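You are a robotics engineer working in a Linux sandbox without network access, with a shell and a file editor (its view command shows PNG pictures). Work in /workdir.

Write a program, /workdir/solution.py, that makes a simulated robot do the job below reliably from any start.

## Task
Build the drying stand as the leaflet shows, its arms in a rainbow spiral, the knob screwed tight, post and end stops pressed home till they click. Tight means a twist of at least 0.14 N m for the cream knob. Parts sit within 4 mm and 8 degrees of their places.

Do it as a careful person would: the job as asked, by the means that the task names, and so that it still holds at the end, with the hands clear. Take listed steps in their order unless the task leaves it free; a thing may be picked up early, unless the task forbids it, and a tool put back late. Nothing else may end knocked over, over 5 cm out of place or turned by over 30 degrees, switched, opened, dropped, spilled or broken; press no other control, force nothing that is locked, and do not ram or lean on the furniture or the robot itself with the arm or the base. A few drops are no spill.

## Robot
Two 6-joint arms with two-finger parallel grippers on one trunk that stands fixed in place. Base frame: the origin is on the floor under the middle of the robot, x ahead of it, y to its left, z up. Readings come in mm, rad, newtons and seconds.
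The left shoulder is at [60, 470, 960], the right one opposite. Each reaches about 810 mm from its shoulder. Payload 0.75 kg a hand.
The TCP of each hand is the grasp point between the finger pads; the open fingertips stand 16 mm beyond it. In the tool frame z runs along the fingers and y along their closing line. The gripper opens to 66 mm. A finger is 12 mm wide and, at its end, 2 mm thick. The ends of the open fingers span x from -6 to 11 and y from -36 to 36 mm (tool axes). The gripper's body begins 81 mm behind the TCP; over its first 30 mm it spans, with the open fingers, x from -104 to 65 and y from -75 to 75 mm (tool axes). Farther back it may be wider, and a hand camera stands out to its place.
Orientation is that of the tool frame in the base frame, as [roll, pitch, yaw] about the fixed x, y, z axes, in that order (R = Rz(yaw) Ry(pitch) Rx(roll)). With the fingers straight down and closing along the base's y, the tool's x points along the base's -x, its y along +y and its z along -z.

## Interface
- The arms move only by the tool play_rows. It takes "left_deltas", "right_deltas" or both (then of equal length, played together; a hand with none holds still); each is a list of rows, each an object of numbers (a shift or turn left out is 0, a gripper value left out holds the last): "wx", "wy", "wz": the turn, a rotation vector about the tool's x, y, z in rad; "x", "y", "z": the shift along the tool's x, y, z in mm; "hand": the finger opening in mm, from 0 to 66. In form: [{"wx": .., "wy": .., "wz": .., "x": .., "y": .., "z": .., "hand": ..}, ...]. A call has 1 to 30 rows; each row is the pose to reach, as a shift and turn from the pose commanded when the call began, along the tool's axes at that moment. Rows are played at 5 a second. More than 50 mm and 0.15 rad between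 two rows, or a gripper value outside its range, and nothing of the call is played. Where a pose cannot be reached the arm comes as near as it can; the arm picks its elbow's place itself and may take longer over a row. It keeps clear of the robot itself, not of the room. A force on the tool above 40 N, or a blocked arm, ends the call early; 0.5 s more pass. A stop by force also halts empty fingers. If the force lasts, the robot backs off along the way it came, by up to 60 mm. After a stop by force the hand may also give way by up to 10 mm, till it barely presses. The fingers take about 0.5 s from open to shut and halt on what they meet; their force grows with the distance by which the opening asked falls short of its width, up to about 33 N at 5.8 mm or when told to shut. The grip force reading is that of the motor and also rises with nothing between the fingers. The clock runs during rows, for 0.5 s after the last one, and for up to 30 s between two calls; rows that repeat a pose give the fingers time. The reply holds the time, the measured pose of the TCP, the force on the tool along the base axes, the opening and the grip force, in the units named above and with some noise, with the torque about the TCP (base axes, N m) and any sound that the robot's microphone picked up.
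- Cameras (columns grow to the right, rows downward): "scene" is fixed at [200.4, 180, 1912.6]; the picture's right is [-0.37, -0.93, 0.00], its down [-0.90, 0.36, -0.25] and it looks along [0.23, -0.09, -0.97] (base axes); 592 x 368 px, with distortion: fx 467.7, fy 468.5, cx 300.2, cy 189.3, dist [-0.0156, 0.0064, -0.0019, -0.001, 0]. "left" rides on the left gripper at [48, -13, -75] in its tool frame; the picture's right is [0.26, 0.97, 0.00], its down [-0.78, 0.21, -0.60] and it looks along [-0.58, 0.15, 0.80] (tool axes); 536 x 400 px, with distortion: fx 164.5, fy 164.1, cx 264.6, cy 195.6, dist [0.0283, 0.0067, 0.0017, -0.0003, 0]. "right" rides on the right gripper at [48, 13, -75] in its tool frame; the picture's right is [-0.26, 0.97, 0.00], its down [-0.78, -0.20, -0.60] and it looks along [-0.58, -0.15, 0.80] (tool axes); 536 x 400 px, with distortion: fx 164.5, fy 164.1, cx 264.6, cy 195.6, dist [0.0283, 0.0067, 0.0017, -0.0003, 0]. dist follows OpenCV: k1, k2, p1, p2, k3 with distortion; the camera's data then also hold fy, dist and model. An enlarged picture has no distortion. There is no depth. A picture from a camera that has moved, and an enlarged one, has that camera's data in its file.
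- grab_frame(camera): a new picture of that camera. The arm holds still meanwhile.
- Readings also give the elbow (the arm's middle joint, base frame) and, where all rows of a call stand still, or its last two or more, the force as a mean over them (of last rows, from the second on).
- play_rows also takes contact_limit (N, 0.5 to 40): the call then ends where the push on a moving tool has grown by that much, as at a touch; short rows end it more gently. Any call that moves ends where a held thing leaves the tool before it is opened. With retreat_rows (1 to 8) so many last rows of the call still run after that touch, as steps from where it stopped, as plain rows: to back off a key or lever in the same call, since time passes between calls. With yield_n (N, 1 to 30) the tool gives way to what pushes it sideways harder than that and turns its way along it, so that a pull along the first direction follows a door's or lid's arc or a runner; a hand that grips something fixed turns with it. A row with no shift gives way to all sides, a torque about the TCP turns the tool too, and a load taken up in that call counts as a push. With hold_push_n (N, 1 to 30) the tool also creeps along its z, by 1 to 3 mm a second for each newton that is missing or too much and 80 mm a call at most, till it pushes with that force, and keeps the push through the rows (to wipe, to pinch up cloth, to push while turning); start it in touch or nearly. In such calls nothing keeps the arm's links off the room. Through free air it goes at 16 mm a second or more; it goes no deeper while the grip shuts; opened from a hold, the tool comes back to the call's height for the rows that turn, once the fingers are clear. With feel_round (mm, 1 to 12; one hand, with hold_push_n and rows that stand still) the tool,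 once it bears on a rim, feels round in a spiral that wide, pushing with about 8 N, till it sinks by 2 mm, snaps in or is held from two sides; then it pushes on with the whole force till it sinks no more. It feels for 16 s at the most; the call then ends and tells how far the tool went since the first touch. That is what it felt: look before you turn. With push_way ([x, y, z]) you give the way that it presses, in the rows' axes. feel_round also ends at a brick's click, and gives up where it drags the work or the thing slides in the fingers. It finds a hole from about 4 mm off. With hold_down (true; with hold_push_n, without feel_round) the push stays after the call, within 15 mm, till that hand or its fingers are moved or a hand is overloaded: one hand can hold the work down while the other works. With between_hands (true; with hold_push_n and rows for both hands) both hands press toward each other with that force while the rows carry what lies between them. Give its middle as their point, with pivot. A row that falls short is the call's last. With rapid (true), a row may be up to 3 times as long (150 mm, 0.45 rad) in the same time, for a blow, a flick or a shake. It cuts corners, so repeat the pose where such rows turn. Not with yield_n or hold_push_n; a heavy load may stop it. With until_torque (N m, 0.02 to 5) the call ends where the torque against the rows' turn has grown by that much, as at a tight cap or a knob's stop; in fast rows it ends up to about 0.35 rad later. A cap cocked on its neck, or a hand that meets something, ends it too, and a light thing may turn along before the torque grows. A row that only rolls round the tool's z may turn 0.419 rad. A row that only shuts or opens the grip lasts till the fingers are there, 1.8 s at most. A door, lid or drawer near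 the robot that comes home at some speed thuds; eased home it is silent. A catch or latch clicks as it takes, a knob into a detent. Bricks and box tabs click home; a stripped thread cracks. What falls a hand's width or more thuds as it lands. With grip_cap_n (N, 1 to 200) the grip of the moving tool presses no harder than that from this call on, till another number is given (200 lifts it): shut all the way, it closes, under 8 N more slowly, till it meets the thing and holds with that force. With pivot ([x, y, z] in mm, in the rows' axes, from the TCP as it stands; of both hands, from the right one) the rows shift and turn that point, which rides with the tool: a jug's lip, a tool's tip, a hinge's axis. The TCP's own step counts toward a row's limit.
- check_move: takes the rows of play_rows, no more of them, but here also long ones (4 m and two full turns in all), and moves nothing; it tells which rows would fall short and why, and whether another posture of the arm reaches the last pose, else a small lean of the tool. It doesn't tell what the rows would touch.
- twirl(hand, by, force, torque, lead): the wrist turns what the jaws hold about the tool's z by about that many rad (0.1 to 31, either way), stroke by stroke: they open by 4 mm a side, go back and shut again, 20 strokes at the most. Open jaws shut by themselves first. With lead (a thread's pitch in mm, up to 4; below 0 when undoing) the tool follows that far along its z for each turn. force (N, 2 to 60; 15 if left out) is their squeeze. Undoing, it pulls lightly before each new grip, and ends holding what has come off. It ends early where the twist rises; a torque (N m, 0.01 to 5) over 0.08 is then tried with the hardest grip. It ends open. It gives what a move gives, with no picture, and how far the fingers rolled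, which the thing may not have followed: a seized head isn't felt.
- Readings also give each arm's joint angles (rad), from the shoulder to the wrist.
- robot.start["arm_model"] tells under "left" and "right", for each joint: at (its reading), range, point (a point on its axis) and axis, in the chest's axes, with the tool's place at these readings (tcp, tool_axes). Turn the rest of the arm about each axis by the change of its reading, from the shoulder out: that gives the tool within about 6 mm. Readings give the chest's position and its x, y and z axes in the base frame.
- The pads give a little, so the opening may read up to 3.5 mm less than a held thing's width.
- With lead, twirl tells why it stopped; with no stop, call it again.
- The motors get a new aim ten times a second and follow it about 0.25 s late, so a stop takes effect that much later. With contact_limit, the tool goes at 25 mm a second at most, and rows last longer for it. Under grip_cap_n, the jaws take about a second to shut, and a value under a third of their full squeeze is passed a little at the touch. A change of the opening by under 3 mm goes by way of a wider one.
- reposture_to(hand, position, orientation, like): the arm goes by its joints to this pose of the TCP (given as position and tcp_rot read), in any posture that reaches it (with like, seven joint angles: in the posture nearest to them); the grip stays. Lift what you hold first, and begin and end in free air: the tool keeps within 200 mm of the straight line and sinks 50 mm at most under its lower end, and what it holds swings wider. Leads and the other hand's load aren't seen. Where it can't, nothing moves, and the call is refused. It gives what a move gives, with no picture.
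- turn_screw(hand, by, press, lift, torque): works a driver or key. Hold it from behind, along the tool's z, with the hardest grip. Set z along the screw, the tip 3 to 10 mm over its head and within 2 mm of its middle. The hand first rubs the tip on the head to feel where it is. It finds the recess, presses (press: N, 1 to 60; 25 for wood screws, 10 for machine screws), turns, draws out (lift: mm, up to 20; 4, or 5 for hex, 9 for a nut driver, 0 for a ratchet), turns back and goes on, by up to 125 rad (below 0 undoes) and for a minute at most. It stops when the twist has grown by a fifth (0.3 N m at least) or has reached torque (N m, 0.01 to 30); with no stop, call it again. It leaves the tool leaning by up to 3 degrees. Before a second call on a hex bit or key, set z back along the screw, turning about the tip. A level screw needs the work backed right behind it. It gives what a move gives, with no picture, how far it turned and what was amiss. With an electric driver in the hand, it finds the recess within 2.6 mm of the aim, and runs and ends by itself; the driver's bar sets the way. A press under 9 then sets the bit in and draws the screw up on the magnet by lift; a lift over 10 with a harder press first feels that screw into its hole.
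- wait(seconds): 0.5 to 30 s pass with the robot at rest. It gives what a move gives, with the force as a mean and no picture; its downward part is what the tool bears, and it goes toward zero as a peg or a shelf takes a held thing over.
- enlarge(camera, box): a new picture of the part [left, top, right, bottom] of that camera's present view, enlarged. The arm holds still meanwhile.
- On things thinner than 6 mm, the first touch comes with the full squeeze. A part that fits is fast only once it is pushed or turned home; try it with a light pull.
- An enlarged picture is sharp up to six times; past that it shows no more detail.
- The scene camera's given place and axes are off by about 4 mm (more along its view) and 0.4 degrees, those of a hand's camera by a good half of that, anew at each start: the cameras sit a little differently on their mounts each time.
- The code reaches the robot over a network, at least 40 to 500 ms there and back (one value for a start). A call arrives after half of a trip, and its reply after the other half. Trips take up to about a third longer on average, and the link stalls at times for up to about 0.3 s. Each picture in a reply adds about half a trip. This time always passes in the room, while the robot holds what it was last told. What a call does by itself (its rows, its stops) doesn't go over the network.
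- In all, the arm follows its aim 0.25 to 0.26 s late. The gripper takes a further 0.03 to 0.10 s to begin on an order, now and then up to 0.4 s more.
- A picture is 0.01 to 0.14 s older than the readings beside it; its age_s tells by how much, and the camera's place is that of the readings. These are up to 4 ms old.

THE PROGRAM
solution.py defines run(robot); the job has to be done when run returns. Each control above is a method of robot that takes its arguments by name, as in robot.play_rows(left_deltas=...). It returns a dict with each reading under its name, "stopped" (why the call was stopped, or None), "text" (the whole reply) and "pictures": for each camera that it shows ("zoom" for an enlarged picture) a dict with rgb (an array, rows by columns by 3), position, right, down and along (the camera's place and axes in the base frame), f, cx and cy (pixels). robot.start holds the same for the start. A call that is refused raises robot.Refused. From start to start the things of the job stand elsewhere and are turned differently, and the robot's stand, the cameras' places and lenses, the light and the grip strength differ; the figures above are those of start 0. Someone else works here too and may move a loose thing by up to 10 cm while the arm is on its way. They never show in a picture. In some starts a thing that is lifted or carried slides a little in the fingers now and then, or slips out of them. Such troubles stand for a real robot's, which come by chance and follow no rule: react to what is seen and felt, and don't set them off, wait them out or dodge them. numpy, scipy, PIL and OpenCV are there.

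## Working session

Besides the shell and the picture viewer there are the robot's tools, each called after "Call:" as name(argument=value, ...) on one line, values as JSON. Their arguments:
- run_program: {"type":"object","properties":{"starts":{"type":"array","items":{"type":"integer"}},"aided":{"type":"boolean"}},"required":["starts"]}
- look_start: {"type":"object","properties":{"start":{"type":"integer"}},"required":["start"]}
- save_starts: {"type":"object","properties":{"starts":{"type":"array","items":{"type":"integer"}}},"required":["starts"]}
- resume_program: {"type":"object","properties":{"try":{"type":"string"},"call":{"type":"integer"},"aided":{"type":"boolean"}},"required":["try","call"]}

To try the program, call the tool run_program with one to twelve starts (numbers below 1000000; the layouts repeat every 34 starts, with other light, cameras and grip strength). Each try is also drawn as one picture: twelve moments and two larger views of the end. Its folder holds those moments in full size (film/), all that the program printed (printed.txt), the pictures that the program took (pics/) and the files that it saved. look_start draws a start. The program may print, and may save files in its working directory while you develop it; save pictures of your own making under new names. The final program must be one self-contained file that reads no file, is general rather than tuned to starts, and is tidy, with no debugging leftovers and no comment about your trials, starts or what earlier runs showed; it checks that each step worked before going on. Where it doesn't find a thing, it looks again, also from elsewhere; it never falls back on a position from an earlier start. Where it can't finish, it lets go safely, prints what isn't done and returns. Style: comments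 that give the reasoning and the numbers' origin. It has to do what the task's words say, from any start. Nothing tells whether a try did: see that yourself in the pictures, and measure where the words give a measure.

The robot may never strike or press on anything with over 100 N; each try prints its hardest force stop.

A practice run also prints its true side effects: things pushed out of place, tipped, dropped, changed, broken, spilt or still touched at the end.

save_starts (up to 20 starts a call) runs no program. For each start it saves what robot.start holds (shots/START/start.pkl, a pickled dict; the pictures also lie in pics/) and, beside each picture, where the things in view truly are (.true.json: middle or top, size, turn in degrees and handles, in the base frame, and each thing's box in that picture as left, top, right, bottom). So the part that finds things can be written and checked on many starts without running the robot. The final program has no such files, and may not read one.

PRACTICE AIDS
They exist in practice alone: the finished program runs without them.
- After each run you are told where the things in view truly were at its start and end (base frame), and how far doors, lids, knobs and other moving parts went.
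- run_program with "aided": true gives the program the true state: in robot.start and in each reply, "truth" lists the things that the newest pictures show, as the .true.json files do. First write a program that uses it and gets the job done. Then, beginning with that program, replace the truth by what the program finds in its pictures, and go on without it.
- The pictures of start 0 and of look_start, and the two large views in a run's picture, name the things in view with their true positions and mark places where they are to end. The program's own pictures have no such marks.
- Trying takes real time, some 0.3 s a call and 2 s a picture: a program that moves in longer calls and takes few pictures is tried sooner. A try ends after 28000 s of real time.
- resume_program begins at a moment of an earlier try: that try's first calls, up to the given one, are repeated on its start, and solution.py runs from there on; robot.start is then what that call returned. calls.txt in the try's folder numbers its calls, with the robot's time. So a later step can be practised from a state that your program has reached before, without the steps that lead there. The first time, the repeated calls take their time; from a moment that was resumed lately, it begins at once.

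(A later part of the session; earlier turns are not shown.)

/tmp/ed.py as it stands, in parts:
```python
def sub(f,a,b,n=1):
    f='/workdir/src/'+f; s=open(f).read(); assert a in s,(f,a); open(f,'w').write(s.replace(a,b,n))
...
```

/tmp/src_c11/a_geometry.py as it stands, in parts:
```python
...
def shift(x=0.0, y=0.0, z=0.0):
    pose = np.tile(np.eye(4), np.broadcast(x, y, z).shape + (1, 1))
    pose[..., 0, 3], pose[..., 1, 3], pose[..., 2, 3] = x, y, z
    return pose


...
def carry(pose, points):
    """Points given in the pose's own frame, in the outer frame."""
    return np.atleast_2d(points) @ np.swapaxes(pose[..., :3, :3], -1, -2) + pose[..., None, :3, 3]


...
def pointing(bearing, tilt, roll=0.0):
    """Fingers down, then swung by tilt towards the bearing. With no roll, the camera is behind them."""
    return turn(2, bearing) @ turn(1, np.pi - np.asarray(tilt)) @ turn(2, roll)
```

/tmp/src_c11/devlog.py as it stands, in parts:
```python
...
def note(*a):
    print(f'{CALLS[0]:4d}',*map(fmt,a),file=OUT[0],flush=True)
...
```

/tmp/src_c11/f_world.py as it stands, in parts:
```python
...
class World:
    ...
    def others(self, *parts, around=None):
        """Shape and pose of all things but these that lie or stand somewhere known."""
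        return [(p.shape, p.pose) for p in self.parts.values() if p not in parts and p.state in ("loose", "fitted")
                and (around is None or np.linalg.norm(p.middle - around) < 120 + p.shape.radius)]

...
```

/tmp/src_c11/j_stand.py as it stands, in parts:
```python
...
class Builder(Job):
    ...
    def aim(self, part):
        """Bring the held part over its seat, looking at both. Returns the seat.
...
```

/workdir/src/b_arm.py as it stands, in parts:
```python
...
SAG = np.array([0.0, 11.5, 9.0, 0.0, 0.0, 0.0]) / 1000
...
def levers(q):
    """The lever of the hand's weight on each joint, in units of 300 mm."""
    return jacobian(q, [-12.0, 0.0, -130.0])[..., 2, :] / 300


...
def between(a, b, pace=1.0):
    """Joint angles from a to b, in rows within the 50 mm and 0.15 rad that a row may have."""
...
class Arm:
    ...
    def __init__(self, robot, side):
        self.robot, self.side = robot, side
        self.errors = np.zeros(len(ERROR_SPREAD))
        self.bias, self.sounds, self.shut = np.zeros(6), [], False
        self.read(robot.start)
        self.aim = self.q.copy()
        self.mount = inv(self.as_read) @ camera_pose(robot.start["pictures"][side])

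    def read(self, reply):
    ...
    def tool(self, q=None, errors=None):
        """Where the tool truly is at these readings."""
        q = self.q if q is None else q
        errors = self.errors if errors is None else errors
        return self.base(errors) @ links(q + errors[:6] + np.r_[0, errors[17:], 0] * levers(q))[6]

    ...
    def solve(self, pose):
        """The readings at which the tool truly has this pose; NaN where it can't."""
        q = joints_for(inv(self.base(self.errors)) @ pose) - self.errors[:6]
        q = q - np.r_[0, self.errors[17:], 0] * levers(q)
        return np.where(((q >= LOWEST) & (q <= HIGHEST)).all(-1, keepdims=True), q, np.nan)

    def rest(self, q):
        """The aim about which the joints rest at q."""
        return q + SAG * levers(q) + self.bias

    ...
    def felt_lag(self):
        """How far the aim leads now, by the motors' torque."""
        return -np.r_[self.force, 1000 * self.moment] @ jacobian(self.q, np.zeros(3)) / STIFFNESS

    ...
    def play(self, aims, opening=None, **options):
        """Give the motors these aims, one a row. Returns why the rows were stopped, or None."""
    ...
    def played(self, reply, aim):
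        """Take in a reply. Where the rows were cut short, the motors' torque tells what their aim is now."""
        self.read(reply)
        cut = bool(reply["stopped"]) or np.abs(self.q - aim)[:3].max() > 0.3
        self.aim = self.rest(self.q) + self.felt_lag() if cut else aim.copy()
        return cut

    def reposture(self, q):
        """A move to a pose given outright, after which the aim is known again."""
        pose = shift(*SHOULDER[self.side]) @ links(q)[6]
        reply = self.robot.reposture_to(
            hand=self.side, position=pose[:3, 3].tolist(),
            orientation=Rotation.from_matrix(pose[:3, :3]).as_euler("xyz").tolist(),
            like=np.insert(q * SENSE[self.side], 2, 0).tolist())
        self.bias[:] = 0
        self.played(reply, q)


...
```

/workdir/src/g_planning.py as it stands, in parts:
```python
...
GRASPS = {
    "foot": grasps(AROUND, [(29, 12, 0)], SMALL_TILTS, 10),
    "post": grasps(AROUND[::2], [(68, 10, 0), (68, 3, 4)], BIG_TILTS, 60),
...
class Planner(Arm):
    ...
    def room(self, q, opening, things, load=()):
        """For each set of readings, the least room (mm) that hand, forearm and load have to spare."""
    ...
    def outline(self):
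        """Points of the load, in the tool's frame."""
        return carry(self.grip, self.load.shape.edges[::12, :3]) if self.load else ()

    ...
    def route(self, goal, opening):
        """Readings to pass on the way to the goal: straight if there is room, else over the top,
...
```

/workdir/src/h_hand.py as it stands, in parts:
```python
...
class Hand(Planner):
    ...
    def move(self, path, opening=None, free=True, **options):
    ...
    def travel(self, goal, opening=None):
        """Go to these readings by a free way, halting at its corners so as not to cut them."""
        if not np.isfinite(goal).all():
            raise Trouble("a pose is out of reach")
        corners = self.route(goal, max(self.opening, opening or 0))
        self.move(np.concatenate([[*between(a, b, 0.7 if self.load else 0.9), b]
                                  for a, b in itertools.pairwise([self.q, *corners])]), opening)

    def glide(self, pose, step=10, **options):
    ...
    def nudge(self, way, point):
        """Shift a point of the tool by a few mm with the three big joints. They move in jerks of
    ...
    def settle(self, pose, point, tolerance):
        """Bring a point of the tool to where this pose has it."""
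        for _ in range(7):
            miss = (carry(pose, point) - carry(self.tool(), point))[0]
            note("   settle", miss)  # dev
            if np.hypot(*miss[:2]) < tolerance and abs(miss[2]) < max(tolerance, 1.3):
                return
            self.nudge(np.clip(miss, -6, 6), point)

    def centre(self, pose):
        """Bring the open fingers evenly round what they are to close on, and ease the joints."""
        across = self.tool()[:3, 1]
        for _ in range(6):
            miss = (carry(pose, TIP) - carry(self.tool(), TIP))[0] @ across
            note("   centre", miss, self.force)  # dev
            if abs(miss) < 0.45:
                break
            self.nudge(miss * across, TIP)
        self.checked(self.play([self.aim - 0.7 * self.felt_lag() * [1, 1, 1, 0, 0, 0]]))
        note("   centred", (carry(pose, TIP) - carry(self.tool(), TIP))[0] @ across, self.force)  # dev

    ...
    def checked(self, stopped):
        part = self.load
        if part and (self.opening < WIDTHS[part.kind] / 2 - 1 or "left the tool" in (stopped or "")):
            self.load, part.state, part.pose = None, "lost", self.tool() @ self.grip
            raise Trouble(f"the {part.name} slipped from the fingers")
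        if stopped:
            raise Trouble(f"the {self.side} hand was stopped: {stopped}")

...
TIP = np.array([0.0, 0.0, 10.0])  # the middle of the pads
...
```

```bash
cd /workdir; grep -n "settle" runs/068_start8/log.txt | awk '{print}' | head -40; grep -n "TROUBLE" runs/068_start8/log.txt | head -20; cat src/c_shapes.py | sed -n 1,208p | grep -n -i "foot\|BOSS"
```

```text
49:  72    settle [-0.3 0.4 0.7]
66:  88    settle [-0.3 0.2 -0.4]
85: 105    settle [-2.8 -0.1 -4.6]
86: 106    settle [-3.1 0.3 -4.5]
87: 107    settle [-3.5 1.0 -4.7]
88: 108    settle [-3.4 0.9 -4.7]
89: 109    settle [-3.5 0.8 -4.6]
90: 110    settle [-3.4 0.9 -4.6]
91: 111    settle [-3.4 0.9 -4.6]
104: 121    settle [-16.1 4.7 -29.4]
105: 122    settle [-16.5 5.2 -29.3]
106: 123    settle [-16.2 4.6 -29.3]
107: 124    settle [-14.4 2.0 -29.3]
108: 125    settle [-13.7 1.3 -29.3]
109: 126    settle [-12.8 0.6 -29.2]
110: 127    settle [-12.6 0.3 -29.1]
123: 137    settle [-14.6 11.2 -25.8]
124: 138    settle [-12.0 10.4 -23.9]
125: 139    settle [-7.7 6.7 -19.7]
126: 140    settle [-3.1 2.2 -16.2]
127: 141    settle [-2.5 1.6 -15.5]
128: 142    settle [-0.9 0.1 -14.4]
129: 143    settle [-12.3 10.1 -23.2]
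146: 162    settle [-1.6 2.3 -4.3]
147: 163    settle [-1.7 2.5 -4.2]
148: 164    settle [-1.8 2.4 -4.2]
149: 165    settle [-1.9 2.4 -4.1]
150: 166    settle [-1.9 2.4 -4.1]
151: 167    settle [-2.1 2.6 -4.1]
152: 168    settle [-2.1 2.5 -4.2]
168: 184    settle [-1.5 1.1 0.6]
183: 198    settle [-0.1 0.7 -0.3]
199: 211    settle [-0.8 -0.0 -2.1]
200: 212    settle [-1.1 -1.1 -1.4]
201: 213    settle [-1.0 0.0 -0.4]
241: 246    settle [2.6 13.2 0.7]
242: 247    settle [1.5 11.8 1.2]
243: 248    settle [0.1 2.6 0.7]
244: 249    settle [-1.0 1.1 0.4]
259: 266    settle [-6.6 11.3 -4.7]
95: 115 TROUBLE the fingers missed the foot
114: 131 TROUBLE the fingers missed the foot
134: 147 TROUBLE the foot slipped from the fingers
247: 250 TROUBLE the dish is not where it was
268: 274 TROUBLE the dish is not where it was
289: 298 TROUBLE the dish is not where it was
317: 327 TROUBLE the dish is not where it was
382: 381 TROUBLE the sleeve is not where it was
408: 410 TROUBLE the sleeve is not where it was
512: 495 TROUBLE the orange is not where it was
538: 524 TROUBLE the orange is not where it was
1059:1023 TROUBLE no free way for the hand
1061:1024 TROUBLE no free way for the hand
1063:1025 TROUBLE no free way for the hand
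1065:1026 TROUBLE no free way for the hand
1067:1027 TROUBLE no free way for the hand
1069:1028 TROUBLE no free way for the hand
1072:1029 TROUBLE no free way for the hand
1074:1030 TROUBLE no free way for the hand
1076:1031 TROUBLE no free way for the hand
147:BOSS_HEIGHT, POST_LENGTH, STUD_START = 40.0, 214.0, 195.5
173:    "foot": Shape().turned([(0, 1.8), (70, 1.8), (70, 11.1), (19, 14), (17.06, 39), (16.06, 40), (0, 40)], smooth=[3])
174:    .turned([(9, 40), (7.27, 40), (7.27, 35)], hexagon=True).block(70, 13).block(18.5, BOSS_HEIGHT),
```

```bash
cd /workdir; sed -n 70,135p runs/068_start8/log.txt | cut -c1-220; sed -n 140,208p src/c_shapes.py
```

```text
  92   hold yellow 0.71 [0.4 -0.8 -0.0 -1.2 -0.4 -0.3] 7.80
  93    move right 29 [-0.0 3.6 -4.0 4.3 3.2 -3.9] bias [-1.5 -4.8 2.2 -0.7 -2.5 -1.9] [3.4 -0.9 -3.0]
  94   hold yellow 0.69 [0.2 1.8 -0.1 -0.5 -0.3 0.0] 7.80
  95    move right 4 [-1.0 1.0 -2.7 1.2 5.2 -4.3] bias [-1.5 -3.4 0.6 1.0 -1.2 -3.4] [-1.9 1.4 1.8]
  96    move right 3 [2.6 11.3 -3.1 -3.8 -6.9 4.8] bias [-1.5 -2.9 0.6 1.5 0.8 -5.2] [-6.2 1.5 18.0]
  98    move right 6 [-2.4 -0.6 0.8 1.9 -2.2 -5.1] bias [-1.5 -2.9 0.6 1.5 0.8 -5.2] [-0.2 0.8 -3.8]
  99   look_at yellow 0.70 0.70 [-0.7 0.4 1.0] [0.2 -0.1 -0.1]
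  99 lane [422.4 131.5 380.6 -74.7 380.3 -314.7 470.0 -484.9] []
  99 slide left 0.66 [422.4 131.5 736.0] [380.6 -74.7 736.0]
 100    move right 9 [2.7 9.3 -6.0 -2.5 2.1 6.0] bias [-2.5 -3.2 0.9 2.3 -0.1 -7.2] [0.2 -0.2 -1.6]
 101    move left 20 [2.6 -2.9 4.4 -6.5 -1.4 4.6] bias [0.0 1.8 -1.9 -1.0 1.2 -0.3] [-3.9 2.1 1.6]
 102   look_at foot 0.93 0.93 [-0.2 -0.6 -0.2] [0.1 -0.2 -2.5]
 103    move left 4 [-1.0 -0.9 2.1 -5.9 -3.1 4.2] bias [1.0 0.7 -0.1 -3.6 0.7 1.5] [-4.9 3.1 1.9]
 104   look_at foot 0.82 0.78 [0.2 0.1 -0.2] [-0.0 -0.0 -1.6]
 105    move left 5 [-5.6 6.9 3.9 3.6 -6.9 -3.4] bias [0.6 0.3 0.7 -6.0 -0.6 3.2] [-5.2 4.0 9.4]
 105    settle [-2.8 -0.1 -4.6]
 106    settle [-3.1 0.3 -4.5]
 107    settle [-3.5 1.0 -4.7]
 108    settle [-3.4 0.9 -4.7]
 109    settle [-3.5 0.8 -4.6]
 110    settle [-3.4 0.9 -4.6]
 111    settle [-3.4 0.9 -4.6]
 113   look_at foot 0.81 0.79 [0.1 0.1 0.1] [0.1 0.0 0.7]
 114 REPLY stopped in row 1 (left hand): the force on the tool passed its limit at 40 N (the readings are from after the stop)
 114   closed 39.60
 115 TROUBLE the fingers missed the foot
 116    move left 6 [-26.0 58.0 22.9 14.6 -8.1 -1.1] bias [0.6 0.3 0.7 -6.0 -0.6 3.2] [5.4 -2.9 -2.9]
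 116 lane [422.6 131.1 380.6 -74.7 380.3 -314.7 470.0 -484.9] []
 116 slide left 0.67 [422.6 131.1 735.8] [380.6 -74.7 736.0]
 117    move left 4 [-15.6 46.7 15.4 3.0 -2.0 -1.7] bias [-9.7 12.3 9.9 -0.1 -3.8 2.8] [5.1 -2.8 -1.9]
 118   look_at foot 0.92 0.92 [0.2 0.2 -0.1] [-0.1 0.0 0.1]
 119    move left 7 [-8.7 41.8 9.5 -4.8 0.2 4.5] bias [-16.0 24.3 16.1 1.1 -4.6 2.1] [-3.0 2.4 1.5]
 120   look_at foot 0.86 0.84 [0.1 -0.1 0.1] [0.0 0.0 0.1]
 121    move left 9 [-12.0 47.9 21.9 -8.3 -11.4 7.7] bias [-19.5 36.3 16.1 -0.9 -4.5 3.9] [-6.4 8.4 15.1]
 121    settle [-16.1 4.7 -29.4]
 122    settle [-16.5 5.2 -29.3]
 123    settle [-16.2 4.6 -29.3]
 124    settle [-14.4 2.0 -29.3]
 125    settle [-13.7 1.3 -29.3]
 126    settle [-12.8 0.6 -29.2]
 127    settle [-12.6 0.3 -29.1]
 129   look_at foot 0.86 0.88 [-0.0 0.1 0.1] [0.0 0.0 0.0]
 130 REPLY stopped in row 1 (left hand): the force on the tool passed its limit at 43 N (the readings are from after the stop)
 130   closed 19.30
 131 TROUBLE the fingers missed the foot
 132    move left 6 [-3.3 65.9 26.4 27.0 22.6 -12.6] bias [-19.5 36.3 16.1 -0.9 -4.5 3.9] [4.4 -3.6 -2.8]
 132 lane [422.9 131.2 380.6 -74.7 380.3 -314.7 470.0 -484.9] []
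 132 slide left 0.67 [422.9 131.2 735.9] [380.6 -74.7 736.0]
 133    move left 3 [-1.9 60.8 8.6 19.3 16.7 -6.7] bias [-20.8 48.3 26.6 9.9 4.5 -1.2] [-1.6 0.8 1.0]
 134   look_at foot 0.90 0.90 [-0.0 0.2 -0.4] [-0.1 0.0 -0.1]
 135    move left 7 [0.2 50.2 21.7 0.3 4.9 -0.6] bias [-21.5 60.3 26.6 17.7 11.2 -3.8] [-3.6 2.5 2.0]
 136   look_at foot 0.87 0.86 [-0.1 -0.1 -0.0] [0.1 -0.0 -0.0]
 137    move left 10 [1.5 32.3 37.6 -15.0 -10.0 14.6] bias [-21.4 72.3 26.6 17.8 13.2 -4.1] [-4.7 3.2 2.9]
 137    settle [-14.6 11.2 -25.8]
 138    settle [-12.0 10.4 -23.9]
 139    settle [-7.7 6.7 -19.7]
 140    settle [-3.1 2.2 -16.2]
 141    settle [-2.5 1.6 -15.5]
 142    settle [-0.9 0.1 -14.4]
 143    settle [-12.3 10.1 -23.2]
 145   look_at foot 0.86 0.85 [0.0 -0.0 0.1] [0.0 -0.0 0.0]
 146   closed 31.70
 147 REPLY stopped in row 5 (left hand): the held thing left the tool
 147    move left 23 [-355.8 402.3 -736.2 359.9 251.8 -894.7] bias [-21.4 72.3 26.6 17.8 13.2 -4.1] [2.0 -1.8 0.3]
 147 TROUBLE the foot slipped from the fingers
 148    move left 3 [-10.5 -1.1 -10.8 7.5 10.4 -2.5] bias [-21.4 72.3 26.6 17.8 13.2 -4.1] [0.4 -0.1 -3.1]
    for corners in (finger_points(FINGER[:3], opening), finger_points(FINGER[2:], opening)):
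        shape.solid(corners, 0).solid(corners * [1, -1, 1], 0)
    return shape


# The kit, measured in enlarged pictures (mm). Each origin is the middle of the underside.
ARM_LENGTH, HUB_HEIGHT, PAD_HEIGHT, PEG_TOP = 114.5, 18.0, 12.6, 21.5
BOSS_HEIGHT, POST_LENGTH, STUD_START = 40.0, 214.0, 195.5
MAT_SIZE, MAT_TOP, TABLE_TOP = np.array([360.0, 850.0]), 736.0, 730.0
STUD = [(4, 194), (4, STUD_START), (4, 212.8), (2.9, POST_LENGTH), (0, POST_LENGTH)]
PEG = [(0, 0), (8.7, 0), (8.7, PAD_HEIGHT), (3.15, PAD_HEIGHT), (3.15, 19.5), (2, PEG_TOP), (0, PEG_TOP)]


def arm_shape():
    shape = Shape().turned([(0, 0), (15, 0), (15, 17.3), (14.4, 17.9), (0, 17.9)])
    shape.turned([(9, 17.9), (7.26, 17.9), (7.26, 0)], hexagon=True)
    shape.turned(PEG, x=ARM_LENGTH, smooth=[4])
    for side in (-1, 1):
        shape.line((16, side * 4.1, 12.1), (104, side * 4.1, 12.1), (0, side, 0), UP, step=2)
        shape.line((16, side * 4.1, 0), (104, side * 4.1, 0), (0, side, 0), -UP, step=2)
    shape.block(15, HUB_HEIGHT).block(4.1, 12.1, b=(ARM_LENGTH, 0)).block(8.7, PEG_TOP, (ARM_LENGTH, 0))
    return shape.solid(box((10, -4.1, -0.1), (107, 4.1, 12.1)))


def plate_shape(size, height):
    shape = Shape()
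    corners = np.array([(-1, -1, 1), (1, -1, 1), (1, 1, 1), (-1, 1, 1)]) * np.r_[np.divide(size, 2), height]
    for a, b in zip(corners, np.roll(corners, 1, axis=0)):
        shape.line(a, b, step=2)
    return shape


SHAPES = {
    "foot": Shape().turned([(0, 1.8), (70, 1.8), (70, 11.1), (19, 14), (17.06, 39), (16.06, 40), (0, 40)], smooth=[3])
    .turned([(9, 40), (7.27, 40), (7.27, 35)], hexagon=True).block(70, 13).block(18.5, BOSS_HEIGHT),
    "post": Shape().turned([(0, 0), (5.7, 0), (7, 2), (7, 189), (4.2, STUD_START), (0, STUD_START)], hexagon=True)
    .turned(STUD, smooth=[1]).block(8, 192).block(4, POST_LENGTH),
    "stud": Shape().turned(STUD, smooth=[1]),
    "peg": Shape().turned(PEG, x=ARM_LENGTH, smooth=[4]),
    "dish": Shape().turned([(0, 1.9), (56, 1.9), (57, 18), (53.85, 18), (51.85, 3), (8.6, 3), (8.6, 0)],
                           smooth=[4], solid=False).block(57, 18)
    .solid([(54 * np.cos(a), 54 * np.sin(a), z) for a in np.arange(16) * np.pi / 8 for z in (0, 2.9)]),
    "sleeve": Shape().turned([(8.6, 5), (8.6, 0), (12.4, 0), (13, 0.6), (13, 59.4), (12.4, 60), (8.6, 60), (8.6, 55)])
    .block(13, 60),
    "arm": arm_shape(),
    "collar": Shape().turned([(4.5, 3), (4.5, 0.6), (5.1, 0), (14.4, 0), (15, 0.6), (15, 8.4), (14.4, 9), (5.1, 9),
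                              (4.5, 8.4), (4.5, 5)]).block(15, 9),
    "knob": Shape().turned([(0, 1.8), (16.15, 1.8), (16.15, 20), (14.9, 22), (0, 22)], smooth=[2]).block(16.7, 22),
    "stop": Shape().turned([(0, 1.2), (9.5, 1.2), (9.5, 16), (8.07, 19.5), (0, 19.5)], smooth=[2]).block(9.5, 19.5),
    "socket": Shape().turned([(17.06, 39), (16.06, 40), (7.27, 40)]).turned([(9, 40), (7.27, 40), (7.27, 35)], hexagon=True),
    "cradle": plate_shape((214, 44), 3).block(24, 3, (-90, 0), (90, 0))
    .block(6.5, 25, (-62, -16), (-62, 16)).block(6.5, 25, (62, -16), (62, 16)),
    "mat": plate_shape(MAT_SIZE, 0),
}


class Scenery(Shape):
    """Room round the mat that other things may take up, in the mat's frame. Low things lie 20 mm
    or more behind it, a tray stands left of it, and the leaflet leans back by over 20 degrees."""

    def __init__(self):
        super().__init__()
        self.block(100, 50, (300, -420), (300, 480)).block(100, 60, (-50, 575), (150, 575))
        for rise in range(50, 330, 55):
            self.block(100, rise + 55, *[(310 + 0.36 * rise, y) for y in (-130, 190)])
        self.gaps = []  # places in that room where parts were found: there the fingers may go

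    def distance(self, points):
        return np.max([super().distance(points), *(90 - np.linalg.norm(points - gap, axis=-1) for gap in self.gaps)], axis=0)
```

```bash
cd /workdir; python3 - <<'EOF'
import re,glob,numpy as np
F=[];S=[]
for f in glob.glob('runs/068_*/log.txt'):
    L=open(f).read().splitlines()
    for i,l in enumerate(L):
        m=re.match(r'\s*\d+\s+move (\w+) (\d+) \[(.*?)\] bias \[(.*?)\] \[(.*?)\]',l)
        if m:
            n=np.linalg.norm([float(x) for x in m.group(5).split()])
            F.append(n)
            if i+1<len(L) and 'settle' in L[i+1]: S.append((n,f,l[:6]))
F=np.array(F);print(len(F),np.percentile(F,[50,75,90,95,99]))
s=np.array([x[0] for x in S]);print(len(s),np.percentile(s,[50,75,90,95,99]))
print(sorted(S)[-14:])
EOF
grep -n "REPLY" runs/068_*/log.txt | cut -c1-200 | head -40
```

```text
2873 [ 4.70956474  7.13161973  8.75099994  9.82832615 12.47795587]
330 [ 5.9539902   7.74013915  9.21410717 10.16790824 13.62243636]
[(np.float64(10.385566907973777), 'runs/068_start18/log.txt', ' 876  '), (np.float64(10.482366145102928), 'runs/068_start18/log.txt', '1080  '), (np.float64(10.49809506529637), 'runs/068_start13/log.txt', ' 819  '), (np.float64(10.768936809174804), 'runs/068_start19/log.txt', ' 702  '), (np.float64(10.936635680134911), 'runs/068_start18/log.txt', ' 124  '), (np.float64(11.230316113093165), 'runs/068_start18/log.txt', ' 887  '), (np.float64(11.362218093312592), 'runs/068_start15/log.txt', ' 301  '), (np.float64(11.46298390472568), 'runs/068_start8/log.txt', ' 105  '), (np.float64(11.75925167687128), 'runs/068_start19/log.txt', ' 554  '), (np.float64(13.34241357476225), 'runs/068_start8/log.txt', ' 509  '), (np.float64(13.736811857195978), 'runs/068_start18/log.txt', ' 985  '), (np.float64(18.426339842735995),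 'runs/068_start8/log.txt', ' 121  '), (np.float64(21.546229368499723), 'runs/068_start15/log.txt', '1361  '), (np.float64(24.708095839218366), 'runs/068_start15/log.txt', '1292  ')]
runs/068_start12/log.txt:166: 179 REPLY  heard: snap
runs/068_start12/log.txt:752: 698 REPLY stopped in row 21 (right hand): the torque grew by the amount asked
runs/068_start12/log.txt:818: 764 REPLY  heard: snap
runs/068_start12/log.txt:872: 810 REPLY  heard: snap
runs/068_start12/log.txt:922: 852 REPLY  heard: snap
runs/068_start12/log.txt:981: 903 REPLY  heard: snap
runs/068_start12/log.txt:1033: 947 REPLY  heard: snap
runs/068_start12/log.txt:1079: 986 REPLY  heard: snap
runs/068_start13/log.txt:205: 220 REPLY  heard: snap
runs/068_start13/log.txt:760: 713 REPLY stopped in row 23 (right hand): the torque grew by the amount asked
runs/068_start13/log.txt:830: 782 REPLY  heard: snap
runs/068_start13/log.txt:883: 827 REPLY  heard: snap
runs/068_start13/log.txt:936: 872 REPLY  heard: snap
runs/068_start13/log.txt:982: 910 REPLY  heard: snap
runs/068_start13/log.txt:1031: 951 REPLY  heard: snap
runs/068_start13/log.txt:1078: 990 REPLY  heard: snap
runs/068_start15/log.txt:157: 195 REPLY stopped in row 8 (right hand): the held thing left the tool heard: thud
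runs/068_start15/log.txt:195: 218 REPLY stopped in row 4 (right hand): the held thing left the tool heard: thud
runs/068_start15/log.txt:258: 274 REPLY  heard: snap
runs/068_start15/log.txt:423: 414 REPLY stopped in row 7 (right hand): the force on the tool changed by as much as was asked
runs/068_start15/log.txt:917: 863 REPLY stopped in row 11 (right hand): the torque grew by the amount asked
runs/068_start15/log.txt:925: 874 REPLY  heard: pop
runs/068_start15/log.txt:936: 887 REPLY  heard: snap
runs/068_start15/log.txt:947: 902 REPLY stopped in row 3 (right hand): the torque grew by the amount asked
runs/068_start15/log.txt:1039: 993 REPLY  heard: snap
runs/068_start15/log.txt:1163:1107 REPLY  heard: snap
runs/068_start15/log.txt:1258:1189 REPLY  heard: snap
runs/068_start15/log.txt:1364:1285 REPLY  heard: snap
runs/068_start15/log.txt:1438:1353 REPLY  heard: snap
runs/068_start15/log.txt:1496:1405 REPLY  heard: snap
runs/068_start16/log.txt:197: 201 REPLY  heard: snap
runs/068_start17/log.txt:206: 221 REPLY  heard: snap
runs/068_start17/log.txt:747: 701 REPLY stopped in row 10 (right hand): the torque grew by the amount asked
runs/068_start17/log.txt:837: 786 REPLY  heard: snap
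runs/068_start17/log.txt:885: 826 REPLY  heard: snap
runs/068_start17/log.txt:935: 867 REPLY  heard: snap
runs/068_start17/log.txt:990: 916 REPLY  heard: snap
runs/068_start17/log.txt:1042: 960 REPLY  heard: snap
runs/068_start17/log.txt:1093:1003 REPLY  heard: snap
runs/068_start18/log.txt:229: 242 REPLY  heard: snap
```

```bash
cd /workdir; sed -n 915,1075p runs/068_start15/log.txt | grep -v "tighten\|enter" | cut -c1-190 | head -100; sed -n 150,200p runs/068_start15/log.txt | cut -c1-190
```

```text
 859    settle [0.2 1.4 0.2]
 860    settle [-0.3 0.4 0.1]
 863 REPLY stopped in row 11 (right hand): the torque grew by the amount asked
 863   stroke True -0.55 -0.17 [-1.7 1.1 -0.2] 31.90 []
 866   knob 0.80 [-2.1 -0.5 -1.1]
 866    settle [-0.0 0.8 0.9]
 867    settle [-0.3 -0.2 0.8]
 874 REPLY  heard: pop
 878   knob 0.78 [-2.2 -1.4 -1.1]
 879    move right 1 [-6.5 0.9 -6.6 5.6 -0.5 0.3] bias [-32.2 -19.1 22.5 26.4 -27.4 -12.7] [-4.0 1.7 -0.3]
 879    settle [1.6 -1.9 1.6]
 880    settle [-0.8 -0.8 0.4]
 881    settle [0.3 -0.7 1.4]
 882    settle [1.0 0.2 1.3]
 883    settle [0.7 -1.1 1.0]
 884    settle [-0.2 -0.5 -0.1]
 886    reseat [1.8 -1.0 14.5] []
 887 REPLY  heard: snap
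 888    reseat [4.0 -0.2 19.4] ['snap']
 891   knob 0.78 [-1.9 -0.6 -0.9]
 892    move right 2 [-3.2 -2.5 -1.5 2.0 -7.1 2.4] bias [-32.2 -19.1 22.5 26.4 -27.4 -12.7] [5.7 -1.9 -0.3]
 892    settle [1.7 -1.3 1.4]
 893    settle [1.1 -1.3 1.4]
 894    settle [-0.4 -1.0 -0.5]
 895    settle [-1.6 -0.7 -0.2]
 896    settle [0.2 0.5 2.0]
 897    settle [0.5 0.0 1.7]
 898    settle [1.0 -0.8 0.9]
 902 REPLY stopped in row 3 (right hand): the torque grew by the amount asked
 902   stroke True -2.16 -0.21 [-1.6 0.9 -0.3] 31.30 []
 905   knob 0.73 [-2.2 -0.6 -1.0]
 906    move right 1 [0.9 -3.6 1.2 -1.0 1.6 0.3] bias [-32.2 -19.1 22.5 26.4 -27.4 -12.7] [5.9 -1.0 0.0]
 906    settle [-0.6 0.3 1.1]
 907    settle [0.4 0.3 0.5]
 930    move right 6 [0.2 -10.3 4.4 -1.8 -6.9 0.8] bias [-32.2 -19.1 22.5 26.4 -27.4 -12.7] [-0.6 -1.3 -2.5]
 930 STEP red arm's stop
 931    move right 9 [-1.9 -14.1 9.6 -0.3 -3.0 2.0] bias [-32.2 -19.1 24.2 26.4 -30.2 -12.7] [-5.6 0.8 -2.2]
 934    move right 24 [3.7 -5.1 1.2 -14.4 0.1 16.1] bias [-32.9 -24.7 28.1 26.3 -31.4 -11.9] [5.6 -0.7 1.8]
 936 found foot 0.74 [453.5 -565.4 729.9] 0.02
 936 stand 0.56 [-1.5 -1.4 0.0] 1.43
 936 fetch red arm's stop 0.09 None
 937    move right 15 [5.9 15.0 -34.0 -9.3 14.2 1.2] bias [-31.5 -26.8 28.5 20.5 -31.4 -5.4] [-5.5 -0.7 0.7]
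 938   look_at red arm's stop 0.93 0.93 [1.1 0.1 -1.1] [0.0 -0.1 -0.1]
 939    move right 4 [6.2 11.1 -29.6 -8.1 11.3 2.6] bias [-29.1 -20.8 16.5 16.8 -25.7 -5.0] [-6.3 -1.9 2.0]
 940   look_at red arm's stop 0.91 0.90 [-0.1 -0.0 0.3] [0.0 -0.0 -7.7]
 941    move right 5 [8.2 9.6 -21.7 2.7 11.8 -1.7] bias [-29.1 -16.4 4.7 13.6 -21.2 -5.0] [-7.0 -1.9 1.7]
 941    settle [2.2 5.6 0.6]
 942    settle [0.5 0.8 -0.0]
 943   look_at red arm's stop 0.86 0.79 [0.0 0.0 -0.0] [-0.0 -0.0 -3.8]
 944   closed 17.30
 945    move right 6 [3.8 -7.8 -5.1 -2.7 -1.9 2.4] bias [-29.1 -16.4 4.7 13.6 -21.2 -5.0] [7.8 1.6 -3.5]
 946   hold red arm's stop 0.80 [-1.2 0.9 0.3 0.2 -0.3 -0.0] 17.30
 947 CHECKPOINT red arm's stop held clock 1601.40 real 2652
 947   lookout [0.0 0.0 26.0]
 947   lookout [20.0 34.6 12.0]
 948    move right 8 [9.8 0.2 5.2 7.9 -6.7 1.2] bias [-29.1 -19.5 2.6 13.6 -22.0 -5.0] [7.3 -1.1 -1.0]
 949   hold red arm's stop 0.81 [0.1 -0.3 -0.0 -0.1 0.1 0.0] 17.30
 950   base 0.54 0.54 [0.9 -2.2 0.9] [0.5 0.0 -1.6]
 951    move right 3 [0.7 -1.2 6.9 13.9 -0.6 -12.5] bias [-25.2 -19.4 4.7 13.6 -24.7 -4.5] [6.8 -1.5 -1.0]
 952   hold red arm's stop 0.71 [-0.1 0.0 -0.1 0.1 -0.1 -0.1] 17.30
 953   base 0.48 0.49 [0.9 -2.4 0.5] [0.5 0.0 -1.6]
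 954    move right 5 [-2.9 9.5 -4.3 13.4 5.4 -12.4] bias [-24.9 -19.9 7.5 19.2 -24.7 -9.5] [1.2 0.1 2.1]
 980   gap 0.51 0.28
 983    move right 6 [0.5 -7.5 9.2 4.0 -8.1 -0.5] bias [-24.9 -16.1 5.8 24.5 -22.5 -14.4] [1.0 0.1 -3.5]
 984   look_at red arm's stop 0.87 0.87 [0.8 -0.0 -2.1] [0.0 0.1 0.0]
 984   seated [0.7 0.4 -0.1 -0.0 0.1 0.0]
 984 pinch red arm's stop 5.83 270 5 [7.0 45.9 76.1 -55.6 76.3 31.9]
 985    move right 13 [2.8 8.3 -16.2 -25.7 19.6 27.4] bias [-24.9 -19.1 5.8 24.5 -25.7 -14.4] [-6.4 -1.1 1.0]
 986   look_at red arm's stop 0.89 0.89 [-0.6 0.7 0.2] [-0.2 -0.1 0.4]
 987    move right 4 [4.3 7.0 -12.1 -13.8 10.1 15.0] bias [-23.8 -15.7 -0.7 14.3 -17.9 -3.5] [0.3 0.8 2.3]
 988   look_at red arm's stop 0.78 0.72 [0.0 0.1 0.0] [0.1 0.0 2.2]
 989    move right 5 [0.5 5.9 -5.9 -1.8 5.6 9.1] bias [-22.0 -15.7 -5.6 8.8 -13.9 2.5] [1.6 0.1 1.8]
 989    settle [0.2 -0.2 -0.7]
 990   look_at red arm's stop 0.77 0.66 [-0.1 0.2 0.1] [-0.4 -0.2 -7.0]
 990    centre 0.52 [1.6 0.1 1.8]
 991    centre 0.41 [0.5 0.4 2.0]
 992    centred 0.20 [-1.4 0.3 0.3]
 993 REPLY  heard: snap
 993   pinched 32.20 [-3.6 -0.4 1.0] ['snap']
 995    move right 9 [0.2 -8.1 -0.1 -6.2 4.9 5.7] bias [-22.0 -15.7 -5.6 8.8 -13.9 2.5] [-0.7 -0.6 -2.9]
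 995 STEP orange arm's stop
 995 fetch orange arm's stop 0.08 None
 996    move right 15 [-3.2 0.6 7.1 6.0 -12.1 -15.5] bias [-21.9 -19.0 -5.6 6.3 -11.9 4.8] [0.7 0.2 1.6]
 997   look_at orange arm's stop 0.93 0.93 [1.0 0.0 -1.3] [-0.0 -0.1 -2.1]
 998    move right 5 [2.5 6.0 -8.6 -2.4 4.6 1.4] bias [-23.2 -18.7 -2.8 8.7 -16.8 -1.4] [1.2 0.9 1.9]
 999   look_at orange arm's stop 0.84 0.85 [-0.4 0.0 1.2] [0.1 -0.3 -13.5]
1000    move right 5 [3.3 8.4 -8.9 -3.1 5.6 3.9] bias [-23.2 -16.3 -2.8 8.7 -14.9 -0.8] [-3.6 -1.9 1.4]
1000    settle [0.2 1.3 -2.0]
1001    settle [1.0 1.5 0.8]
1002    settle [-1.0 -0.2 -2.0]
1003    settle [-2.4 -0.9 -1.8]
1004    settle [1.9 0.7 2.2]
1005    settle [3.9 1.7 1.7]
1006    settle [1.6 1.3 1.0]
1008   look_at orange arm's stop 0.76 0.82 [0.7 0.1 -1.2] [-0.1 0.3 -1.3]
1009   closed 18.00
1010    move right 6 [-0.2 -3.2 -6.1 1.5 -2.4 -2.1] bias [-23.2 -16.3 -2.8 8.7 -14.9 -0.8] [4.3 2.0 -2.8]
1011   hold orange arm's stop 0.84 [-0.8 1.1 -1.8 2.1 -0.1 -0.2] 18.00
1012 CHECKPOINT orange arm's stop held clock 1694.00 real 2866
1012   lookout [10.4 6.0 12.0]
 190   look_at post 0.80 0.80 [0.0 0.1 0.1] [-0.2 -0.0 0.0]
 191   closed 15.10
 192    move right 6 [0.5 -13.3 7.4 2.5 -9.1 1.1] bias [0.5 3.3 -7.1 -5.1 0.4 8.1] [3.4 5.5 -3.7]
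 193   hold post 0.82 [0.0 0.1 1.0 1.3 3.3 0.7] 15.10
 194 CHECKPOINT post held clock 335.20 real 533
 194   lookout [-10.4 6.0 12.0]
 194   lookout [-0.0 -40.0 12.0]
 195 REPLY stopped in row 8 (right hand): the held thing left the tool heard: thud
 195    move right 48 [-1642.3 128.5 228.5 759.7 638.7 -4475.9] bias [0.5 -2.0 -4.2 -4.1 -3.2 8.6] [-2.5 -1.5 -0.9]
 195 TROUBLE the post slipped from the fingers
 196    move right 5 [-11.4 -7.7 -3.3 7.2 -2.9 -10.0] bias [0.5 -2.0 -4.2 -4.1 -3.2 8.6] [4.7 4.0 -2.0]
 199    move right 24 [-5.9 -7.1 6.3 20.0 -4.7 -18.2] bias [-4.1 -5.1 -4.2 -1.2 -4.4 4.6] [4.5 3.5 -2.0]
 202    move right 24 [-4.7 5.0 -6.5 -11.6 0.3 8.8] bias [-6.4 -7.9 -1.7 6.8 -6.2 -2.7] [-2.7 -5.5 0.5]
 204 found cradle 0.85 [332.9 -11.5 735.8] 0.18
 204 stud 0.18 0.19
 204 stud 0 0.52
 204 stud 0.46 0.45
 204 stud 0.34 0.61
 204 stud 0.33 0.38
 204 stud 0 0.36
 204 stud 0.35 0.61
 204 stud 0.52 0.19
 204 stud 0.42 0.34
 204 stud 0.29 0.57
 204 stud 0.58 0.56
 204 found post 0.60 [300.6 99.1 743.9] 90.00
 204 rejected post 0.45 [278.0 59.0 739.7]
 204 rejected post 0.43 [300.5 42.1 742.3]
 204 fetch post 5.23 ('left', np.float64(4.4))
 205    move right 11 [-4.1 0.9 -2.2 1.5 -6.4 3.0] bias [-8.3 -5.9 -4.3 2.1 -6.1 0.8] [0.4 0.9 1.5]
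 206   look_at post 0.69 0.69 [-0.6 -0.5 0.0] [1.1 -0.2 -0.1]
 207    move right 4 [-1.4 0.9 1.3 10.3 -5.6 -9.6] bias [-9.9 -5.9 -5.2 2.8 -8.6 2.0] [-2.9 -3.5 1.8]
 208   look_at post 0.69 0.70 [-0.1 -0.4 0.0] [0.3 -0.0 -0.1]
 209    move right 5 [-5.2 2.8 -4.7 6.6 5.9 -11.8] bias [-9.9 -5.6 -4.6 6.9 -10.9 -1.9] [-2.2 -4.1 1.7]
 209    settle [1.8 -0.4 -0.2]
 210    settle [2.1 -0.9 0.4]
 211    settle [2.0 -1.0 0.4]
 212    settle [-1.1 -1.0 -0.6]
 213   look_at post 0.67 0.66 [0.0 0.9 -0.5] [-0.9 -0.0 0.1]
 214   closed 14.80
 215    move right 6 [-1.4 -8.5 -2.8 -9.9 -3.4 11.2] bias [-9.9 -5.6 -4.6 6.9 -10.9 -1.9] [2.7 4.8 -4.2]
 216   hold post 0.64 [-5.7 0.2 -2.5 -1.6 8.7 -2.2] 14.90
 217 CHECKPOINT post held clock 379.40 real 579
 217   lookout [-10.4 6.0 12.0]
 217   lookout [-0.0 -40.0 12.0]
 218 REPLY stopped in row 4 (right hand): the held thing left the tool heard: thud
 218    move right 50 [-1818.2 184.8 177.2 824.5 792.2 -4741.9] bias [-9.9 -9.0 -5.7 2.9 -12.2 2.6] [-2.3 -3.7 0.6]
 218 TROUBLE the post slipped from the fingers
 219    move right 6 [-10.2 -16.3 0.8 7.1 1.4 -9.6] bias [-9.9 -9.0 -5.7 2.9 -12.2 2.6] [2.9 4.1 -2.0]
 222    move right 24 [-5.1 -7.4 2.0 14.7 1.9 -16.9] bias [-14.0 -15.5 -5.7 5.8 -11.7 -1.2] [3.2 4.1 -2.3]
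 225    move right 25 [-5.7 2.2 -4.8 -20.0 3.0 16.2] bias [-16.1 -18.4 -5.0 11.6 -10.9 -8.0] [-1.9 -5.7 0.3]
```

```bash
cd /workdir; cat > /tmp/e.py <<'EOF'
from ed import *
sub('b_arm.py','''        self.bias, self.sounds, self.shut = np.zeros(6), [], False
''','''        self.bias, self.sounds, self.shut, self.guessed = np.zeros(6), [], False, False
''')
sub('b_arm.py','''        self.aim = self.rest(self.q) + self.felt_lag() if cut else aim.copy()
        return cut
''','''        self.aim = self.rest(self.q) + self.felt_lag() if cut else aim.copy()
        self.guessed |= cut
        return cut
''')
sub('b_arm.py','''        self.bias[:] = 0
        self.played(reply, q)
''','''        self.bias, self.guessed = np.zeros(6), False
        self.played(reply, q)
''')
sub('h_hand.py','''        corners = self.route(goal, max(self.opening, opening or 0))
        self.move(np.concatenate([[*between(a, b, 0.7 if self.load else 0.9), b]
                                  for a, b in itertools.pairwise([self.q, *corners])]), opening)
''','''        self.renew_aim()
        corners = self.route(goal, max(self.opening, opening or 0))
        self.move(np.concatenate([[*between(a, b, 0.7 if self.load else 0.9), b]
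                                  for a, b in itertools.pairwise([self.q, *corners])]), opening)
        self.renew_aim()

    def renew_aim(self):
        """Rows count from the last aim, so a guessed one spoils all later moves. In free air it is set outright."""
        if self.guessed and self.room(self.q, self.opening, self.world.others(), self.outline())[0] > 20:
            with contextlib.suppress(self.robot.Refused):
                before = self.q  # dev
                self.reposture(self.q + SAG * levers(self.q))
                note("   renewed", (self.q - before) * 1000, self.force)  # dev
''')
sub('h_hand.py','''        """Bring a point of the tool to where this pose has it."""
        for _ in range(7):
            miss = (carry(pose, point) - carry(self.tool(), point))[0]
            note("   settle", miss)  # dev
            if np.hypot(*miss[:2]) < tolerance and abs(miss[2]) < max(tolerance, 1.3):
                return
            self.nudge(np.clip(miss, -6, 6), point)
''','''        """Bring a point of the tool to where this pose has it, unless something is in the way."""
        for _ in range(7):
            miss = (carry(pose, point) - carry(self.tool(), point))[0]
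            note("   settle", miss, self.force)  # dev
            if np.hypot(*miss[:2]) < tolerance and abs(miss[2]) < max(tolerance, 1.3):
                return
            self.nudge(np.clip(miss, -6, 6), point)
            if np.linalg.norm(self.force) > 16:  # friction alone reads up to 13 N
                note("   blocked", self.force)  # dev
                return self.ease_off()

    def ease_off(self):
        """Take most of the lead out of the three big joints."""
        self.checked(self.play([self.aim - 0.7 * self.felt_lag() * [1, 1, 1, 0, 0, 0]]))
''')
sub('h_hand.py','''            self.nudge(miss * across, TIP)
        self.checked(self.play([self.aim - 0.7 * self.felt_lag() * [1, 1, 1, 0, 0, 0]]))
''','''            self.nudge(miss * across, TIP)
        self.ease_off()
''')
sub('g_planning.py','[(29, 12, 0)]','[(31.5, 10, 0)]')
EOF
PYTHONPATH=/tmp python3 /tmp/e.py; grep -n "def ease" src/*.py; cat dev/script.py; cat dev/harness.py; cat src/devlog.py; cat solution.py
```

```text
src/g_planning.py:168:    def ease(self, part, starts, goals, rise):
src/h_hand.py:73:    def ease_off(self):
from harness import *
FROM='068'
def script(job):
    LIMIT[0]=4200
    job.work(); note('UNDONE',job.undone())
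import os,sys,pickle,glob,time,traceback,re
os.environ.setdefault('OMP_NUM_THREADS','1')
import devlog
from devlog import note
from j_stand import *
from tools import draw
class Spy:
    def __init__(s,r): s.r=r; s.start=r.start; s.Refused=r.Refused; s.last=r.start; s.truth=None; s.full=False
    def __getattr__(s,n):
        f=getattr(s.r,n)
        def g(**k):
            devlog.CALLS[0]+=1
            if time.time()-T0[0]>LIMIT[0]: raise KeyboardInterrupt('dev time limit')
            try: rep=f(**k)
            except s.r.Refused as e: note('REFUSED',n,e); raise
            if 'clock' in rep: s.last=rep
            if rep.get('truth'): s.truth=rep['truth']
            t=rep.get('text','')
            extra=[l for l in t.split('\n') if re.search('sound|heard|click|thud|crack|microphone|short|body|as near',l,re.I)]
            if s.full: note('TEXT',t)
            elif rep.get('stopped') or extra: note('REPLY',(rep.get('stopped') or '').split(';')[0],*extra)
            return rep
        return g
def attach(job,r):
    job.robot=r
    if r is not None: job.mishaps=(Trouble,r.Refused,ValueError)
    for h in job.hands: h.robot=r
def checkpoint(job,label):
    r=job.robot; rep=r.wait(seconds=.5); attach(job,None); job.mishaps=None
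    key=np.r_[rep['clock'],rep['right_position'],rep['left_position']]
    name=f"/workdir/dev/ck/{os.path.basename(os.getcwd())}_{devlog.CALLS[0]}"
    np.save(name+'.npy',key); pickle.dump((job,devlog.CALLS[0]),open(name+'.pkl','wb')); attach(job,r)
    note('CHECKPOINT',label,'clock',rep['clock'],'real',round(time.time()-T0[0]))
T0=[0]; LIMIT=[3000]
def picture(view,items,label):
    os.makedirs('ov',exist_ok=True)
    cv2.imwrite(f'ov/{devlog.CALLS[0]:04d}.jpg',draw(view,items,mask=False,text=f'{devlog.CALLS[0]} {label}'),[cv2.IMWRITE_JPEG_QUALITY,92])
    pickle.dump((view.arm.side,view.arm.errors,view.arm.mount,{k:v for k,v in view.__dict__.items() if k in('size','focal','centre','distortion','q')},view.arm.opening,cv2.imencode('.png',view.rgb)[1],[([k for k,v in SHAPES.items() if v is s][0],p) for s,p in items]),open(f'ov/{devlog.CALLS[0]:04d}.pkl','wb'))
def save(label,views):
    pickle.dump([(v.arm.side,v.arm.errors,v.arm.mount,{k:x for k,x in v.__dict__.items() if k in('size','focal','centre','distortion','q')},v.arm.opening,cv2.imencode('.png',v.rgb)[1],[]) for v in views],open(f'{label}_{devlog.CALLS[0]}.pkl','wb'))
def run(robot):
    T0[0]=time.time(); devlog.OUT[0]=open('log.txt','w'); devlog.CALLS[0]=0
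    note.picture,note.save,note.checkpoint=picture,save,checkpoint
    r=Spy(robot)
    try:
        if robot.start['clock']>0:
            s=robot.start; key=np.r_[s['clock'],s['right_position'],s['left_position']]
            n=os.getcwd().split('_')[-1]; import script
            f=max((f for f in glob.glob(f'/workdir/dev/ck/{script.FROM}_{n}_*.npy') if np.load(f)[0]<key[0]+.6),key=lambda f:np.load(f)[0])
            job,devlog.CALLS[0]=pickle.load(open(f[:-3]+'pkl','rb')); attach(job,r); job.__class__=Builder
            note('RESUMED',f,np.abs(np.load(f)-key).sum())
        else: job=Builder(r)
        import script; script.script(job)
    except BaseException as e:
        note(traceback.format_exc()); print('EXC',repr(e)[:200])
    note('END real',round(time.time()-T0[0]),'clock',r.last['clock'])
import numpy as np,time,sys
OUT=[sys.stdout]; CALLS=[0]
def fmt(a):
    if isinstance(a,(float,np.floating)): return f'{a:.2f}'
    if isinstance(a,np.ndarray): return '['+' '.join(f'{v:.1f}' for v in a.ravel())+']'
    return str(a)
def note(*a):
    print(f'{CALLS[0]:4d}',*map(fmt,a),file=OUT[0],flush=True)
note.picture=lambda *a:None
note.save=lambda *a:None
note.checkpoint=lambda *a:None
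import sys
sys.path[:0]=['/workdir/src','/workdir/dev']
from harness import run
```

```bash
cd /workdir; cp dev/script.py /tmp/script_whole.py; cat > dev/script.py <<'EOF'
from harness import *
FROM='068'
def script(job):
    LIMIT[0]=200
    job.robot.full=False
    for h in job.hands:
        h.reposture(h.solve(h.own(shift(420,-350,950)@pointing(10*DEG,15*DEG))))
        h.play([h.aim]*2,0)
        for k,pose in enumerate([shift(520,-300,900)@pointing(50*DEG,25*DEG),shift(420,-480,1000)@pointing(-30*DEG,40*DEG,1.),shift(460,-400,880)@pointing(0*DEG,0*DEG,-2.)]):
            g=h.solve(h.own(pose))
            try: h.move(between(h.q,g,.7),contact_limit=0.5)
            except Trouble as e: note('cut',e)
            c=job.robot.last['clock']; note('guessed',h.guessed,h.room(h.q,h.opening,[],()))
            h.renew_aim(); note('took',job.robot.last['clock']-c,job.robot.last['text'][:150])
            h.move([*between(h.q,g,.7),g])
            h.guessed=True;c=job.robot.last['clock']; h.renew_aim(); note('took',job.robot.last['clock']-c)
        h.reposture(h.solve(h.own(PARKED)))
EOF
```

```text
(no output)
```

Call:
run_program(starts=[0])

```text
start 0: the program ran to its end; ended at 62 s after 32 calls; force stops 0; side effects: none; picture: runs/069_start0/film.png
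truly, at the start (base frame, mm): cream stand foot middle [545.0, 40.0, 756.0], turned -90.0 degrees; white drip dish middle [549.0, 419.0, 745.0], turned 91.0 degrees; white sleeve middle [566.0, 222.0, 766.0], turned -96.0 degrees; red stand arm middle [445.0, -230.0, 747.0], turned -90.0 degrees; orange stand arm middle [371.0, 400.0, 747.0], turned 90.0 degrees; yellow stand arm middle [510.0, -230.0, 747.0], turned -90.0 degrees; green stand arm middle [458.0, 178.0, 747.0], turned -179.0 degrees; blue stand arm middle [374.0, -164.0, 747.0], turned -86.0 degrees; purple stand arm middle [445.0, 310.0, 747.0], turned 90.0 degrees; steel collar middle [581.0, -85.0, 740.0], turned -52.0 degrees; steel post middle [380.0, 33.0, 755.0], turned 176.0 degrees; white end stop middle [585.0, -160.0, 746.0], turned -90.0 degrees; white end stop middle [585.0, -210.0, 746.0], turned -90.0 degrees; white end stop middle [585.0, -260.0, 746.0], turned -90.0 degrees; white end stop middle [645.0, -160.0, 746.0], turned -90.0 degrees; white end stop middle [645.0, -210.0, 746.0], turned -90.0 degrees
truly, at the end (base frame, mm): cream stand foot middle [545.0, 40.0, 756.0], turned -90.0 degrees; white drip dish middle [549.0, 419.0, 745.0], turned 91.0 degrees; white sleeve middle [566.0, 222.0, 766.0], turned -96.0 degrees; red stand arm middle [445.0, -230.0, 747.0], turned -90.0 degrees; orange stand arm middle [371.0, 400.0, 747.0], turned 90.0 degrees; yellow stand arm middle [510.0, -230.0, 747.0], turned -90.0 degrees; green stand arm middle [458.0, 178.0, 747.0], turned -179.0 degrees; blue stand arm middle [374.0, -164.0, 747.0], turned -86.0 degrees; purple stand arm middle [445.0, 310.0, 747.0], turned 90.0 degrees; steel collar middle [581.0, -85.0, 740.0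], turned -52.0 degrees; steel post middle [380.0, 33.0, 755.0], turned 176.0 degrees; white end stop middle [585.0, -160.0, 746.0], turned -90.0 degrees; white end stop middle [585.0, -210.0, 746.0], turned -90.0 degrees; white end stop middle [585.0, -260.0, 746.0], turned -90.0 degrees; white end stop middle [645.0, -160.0, 746.0], turned -90.0 degrees; white end stop middle [645.0, -210.0, 746.0], turned -90.0 degrees
```

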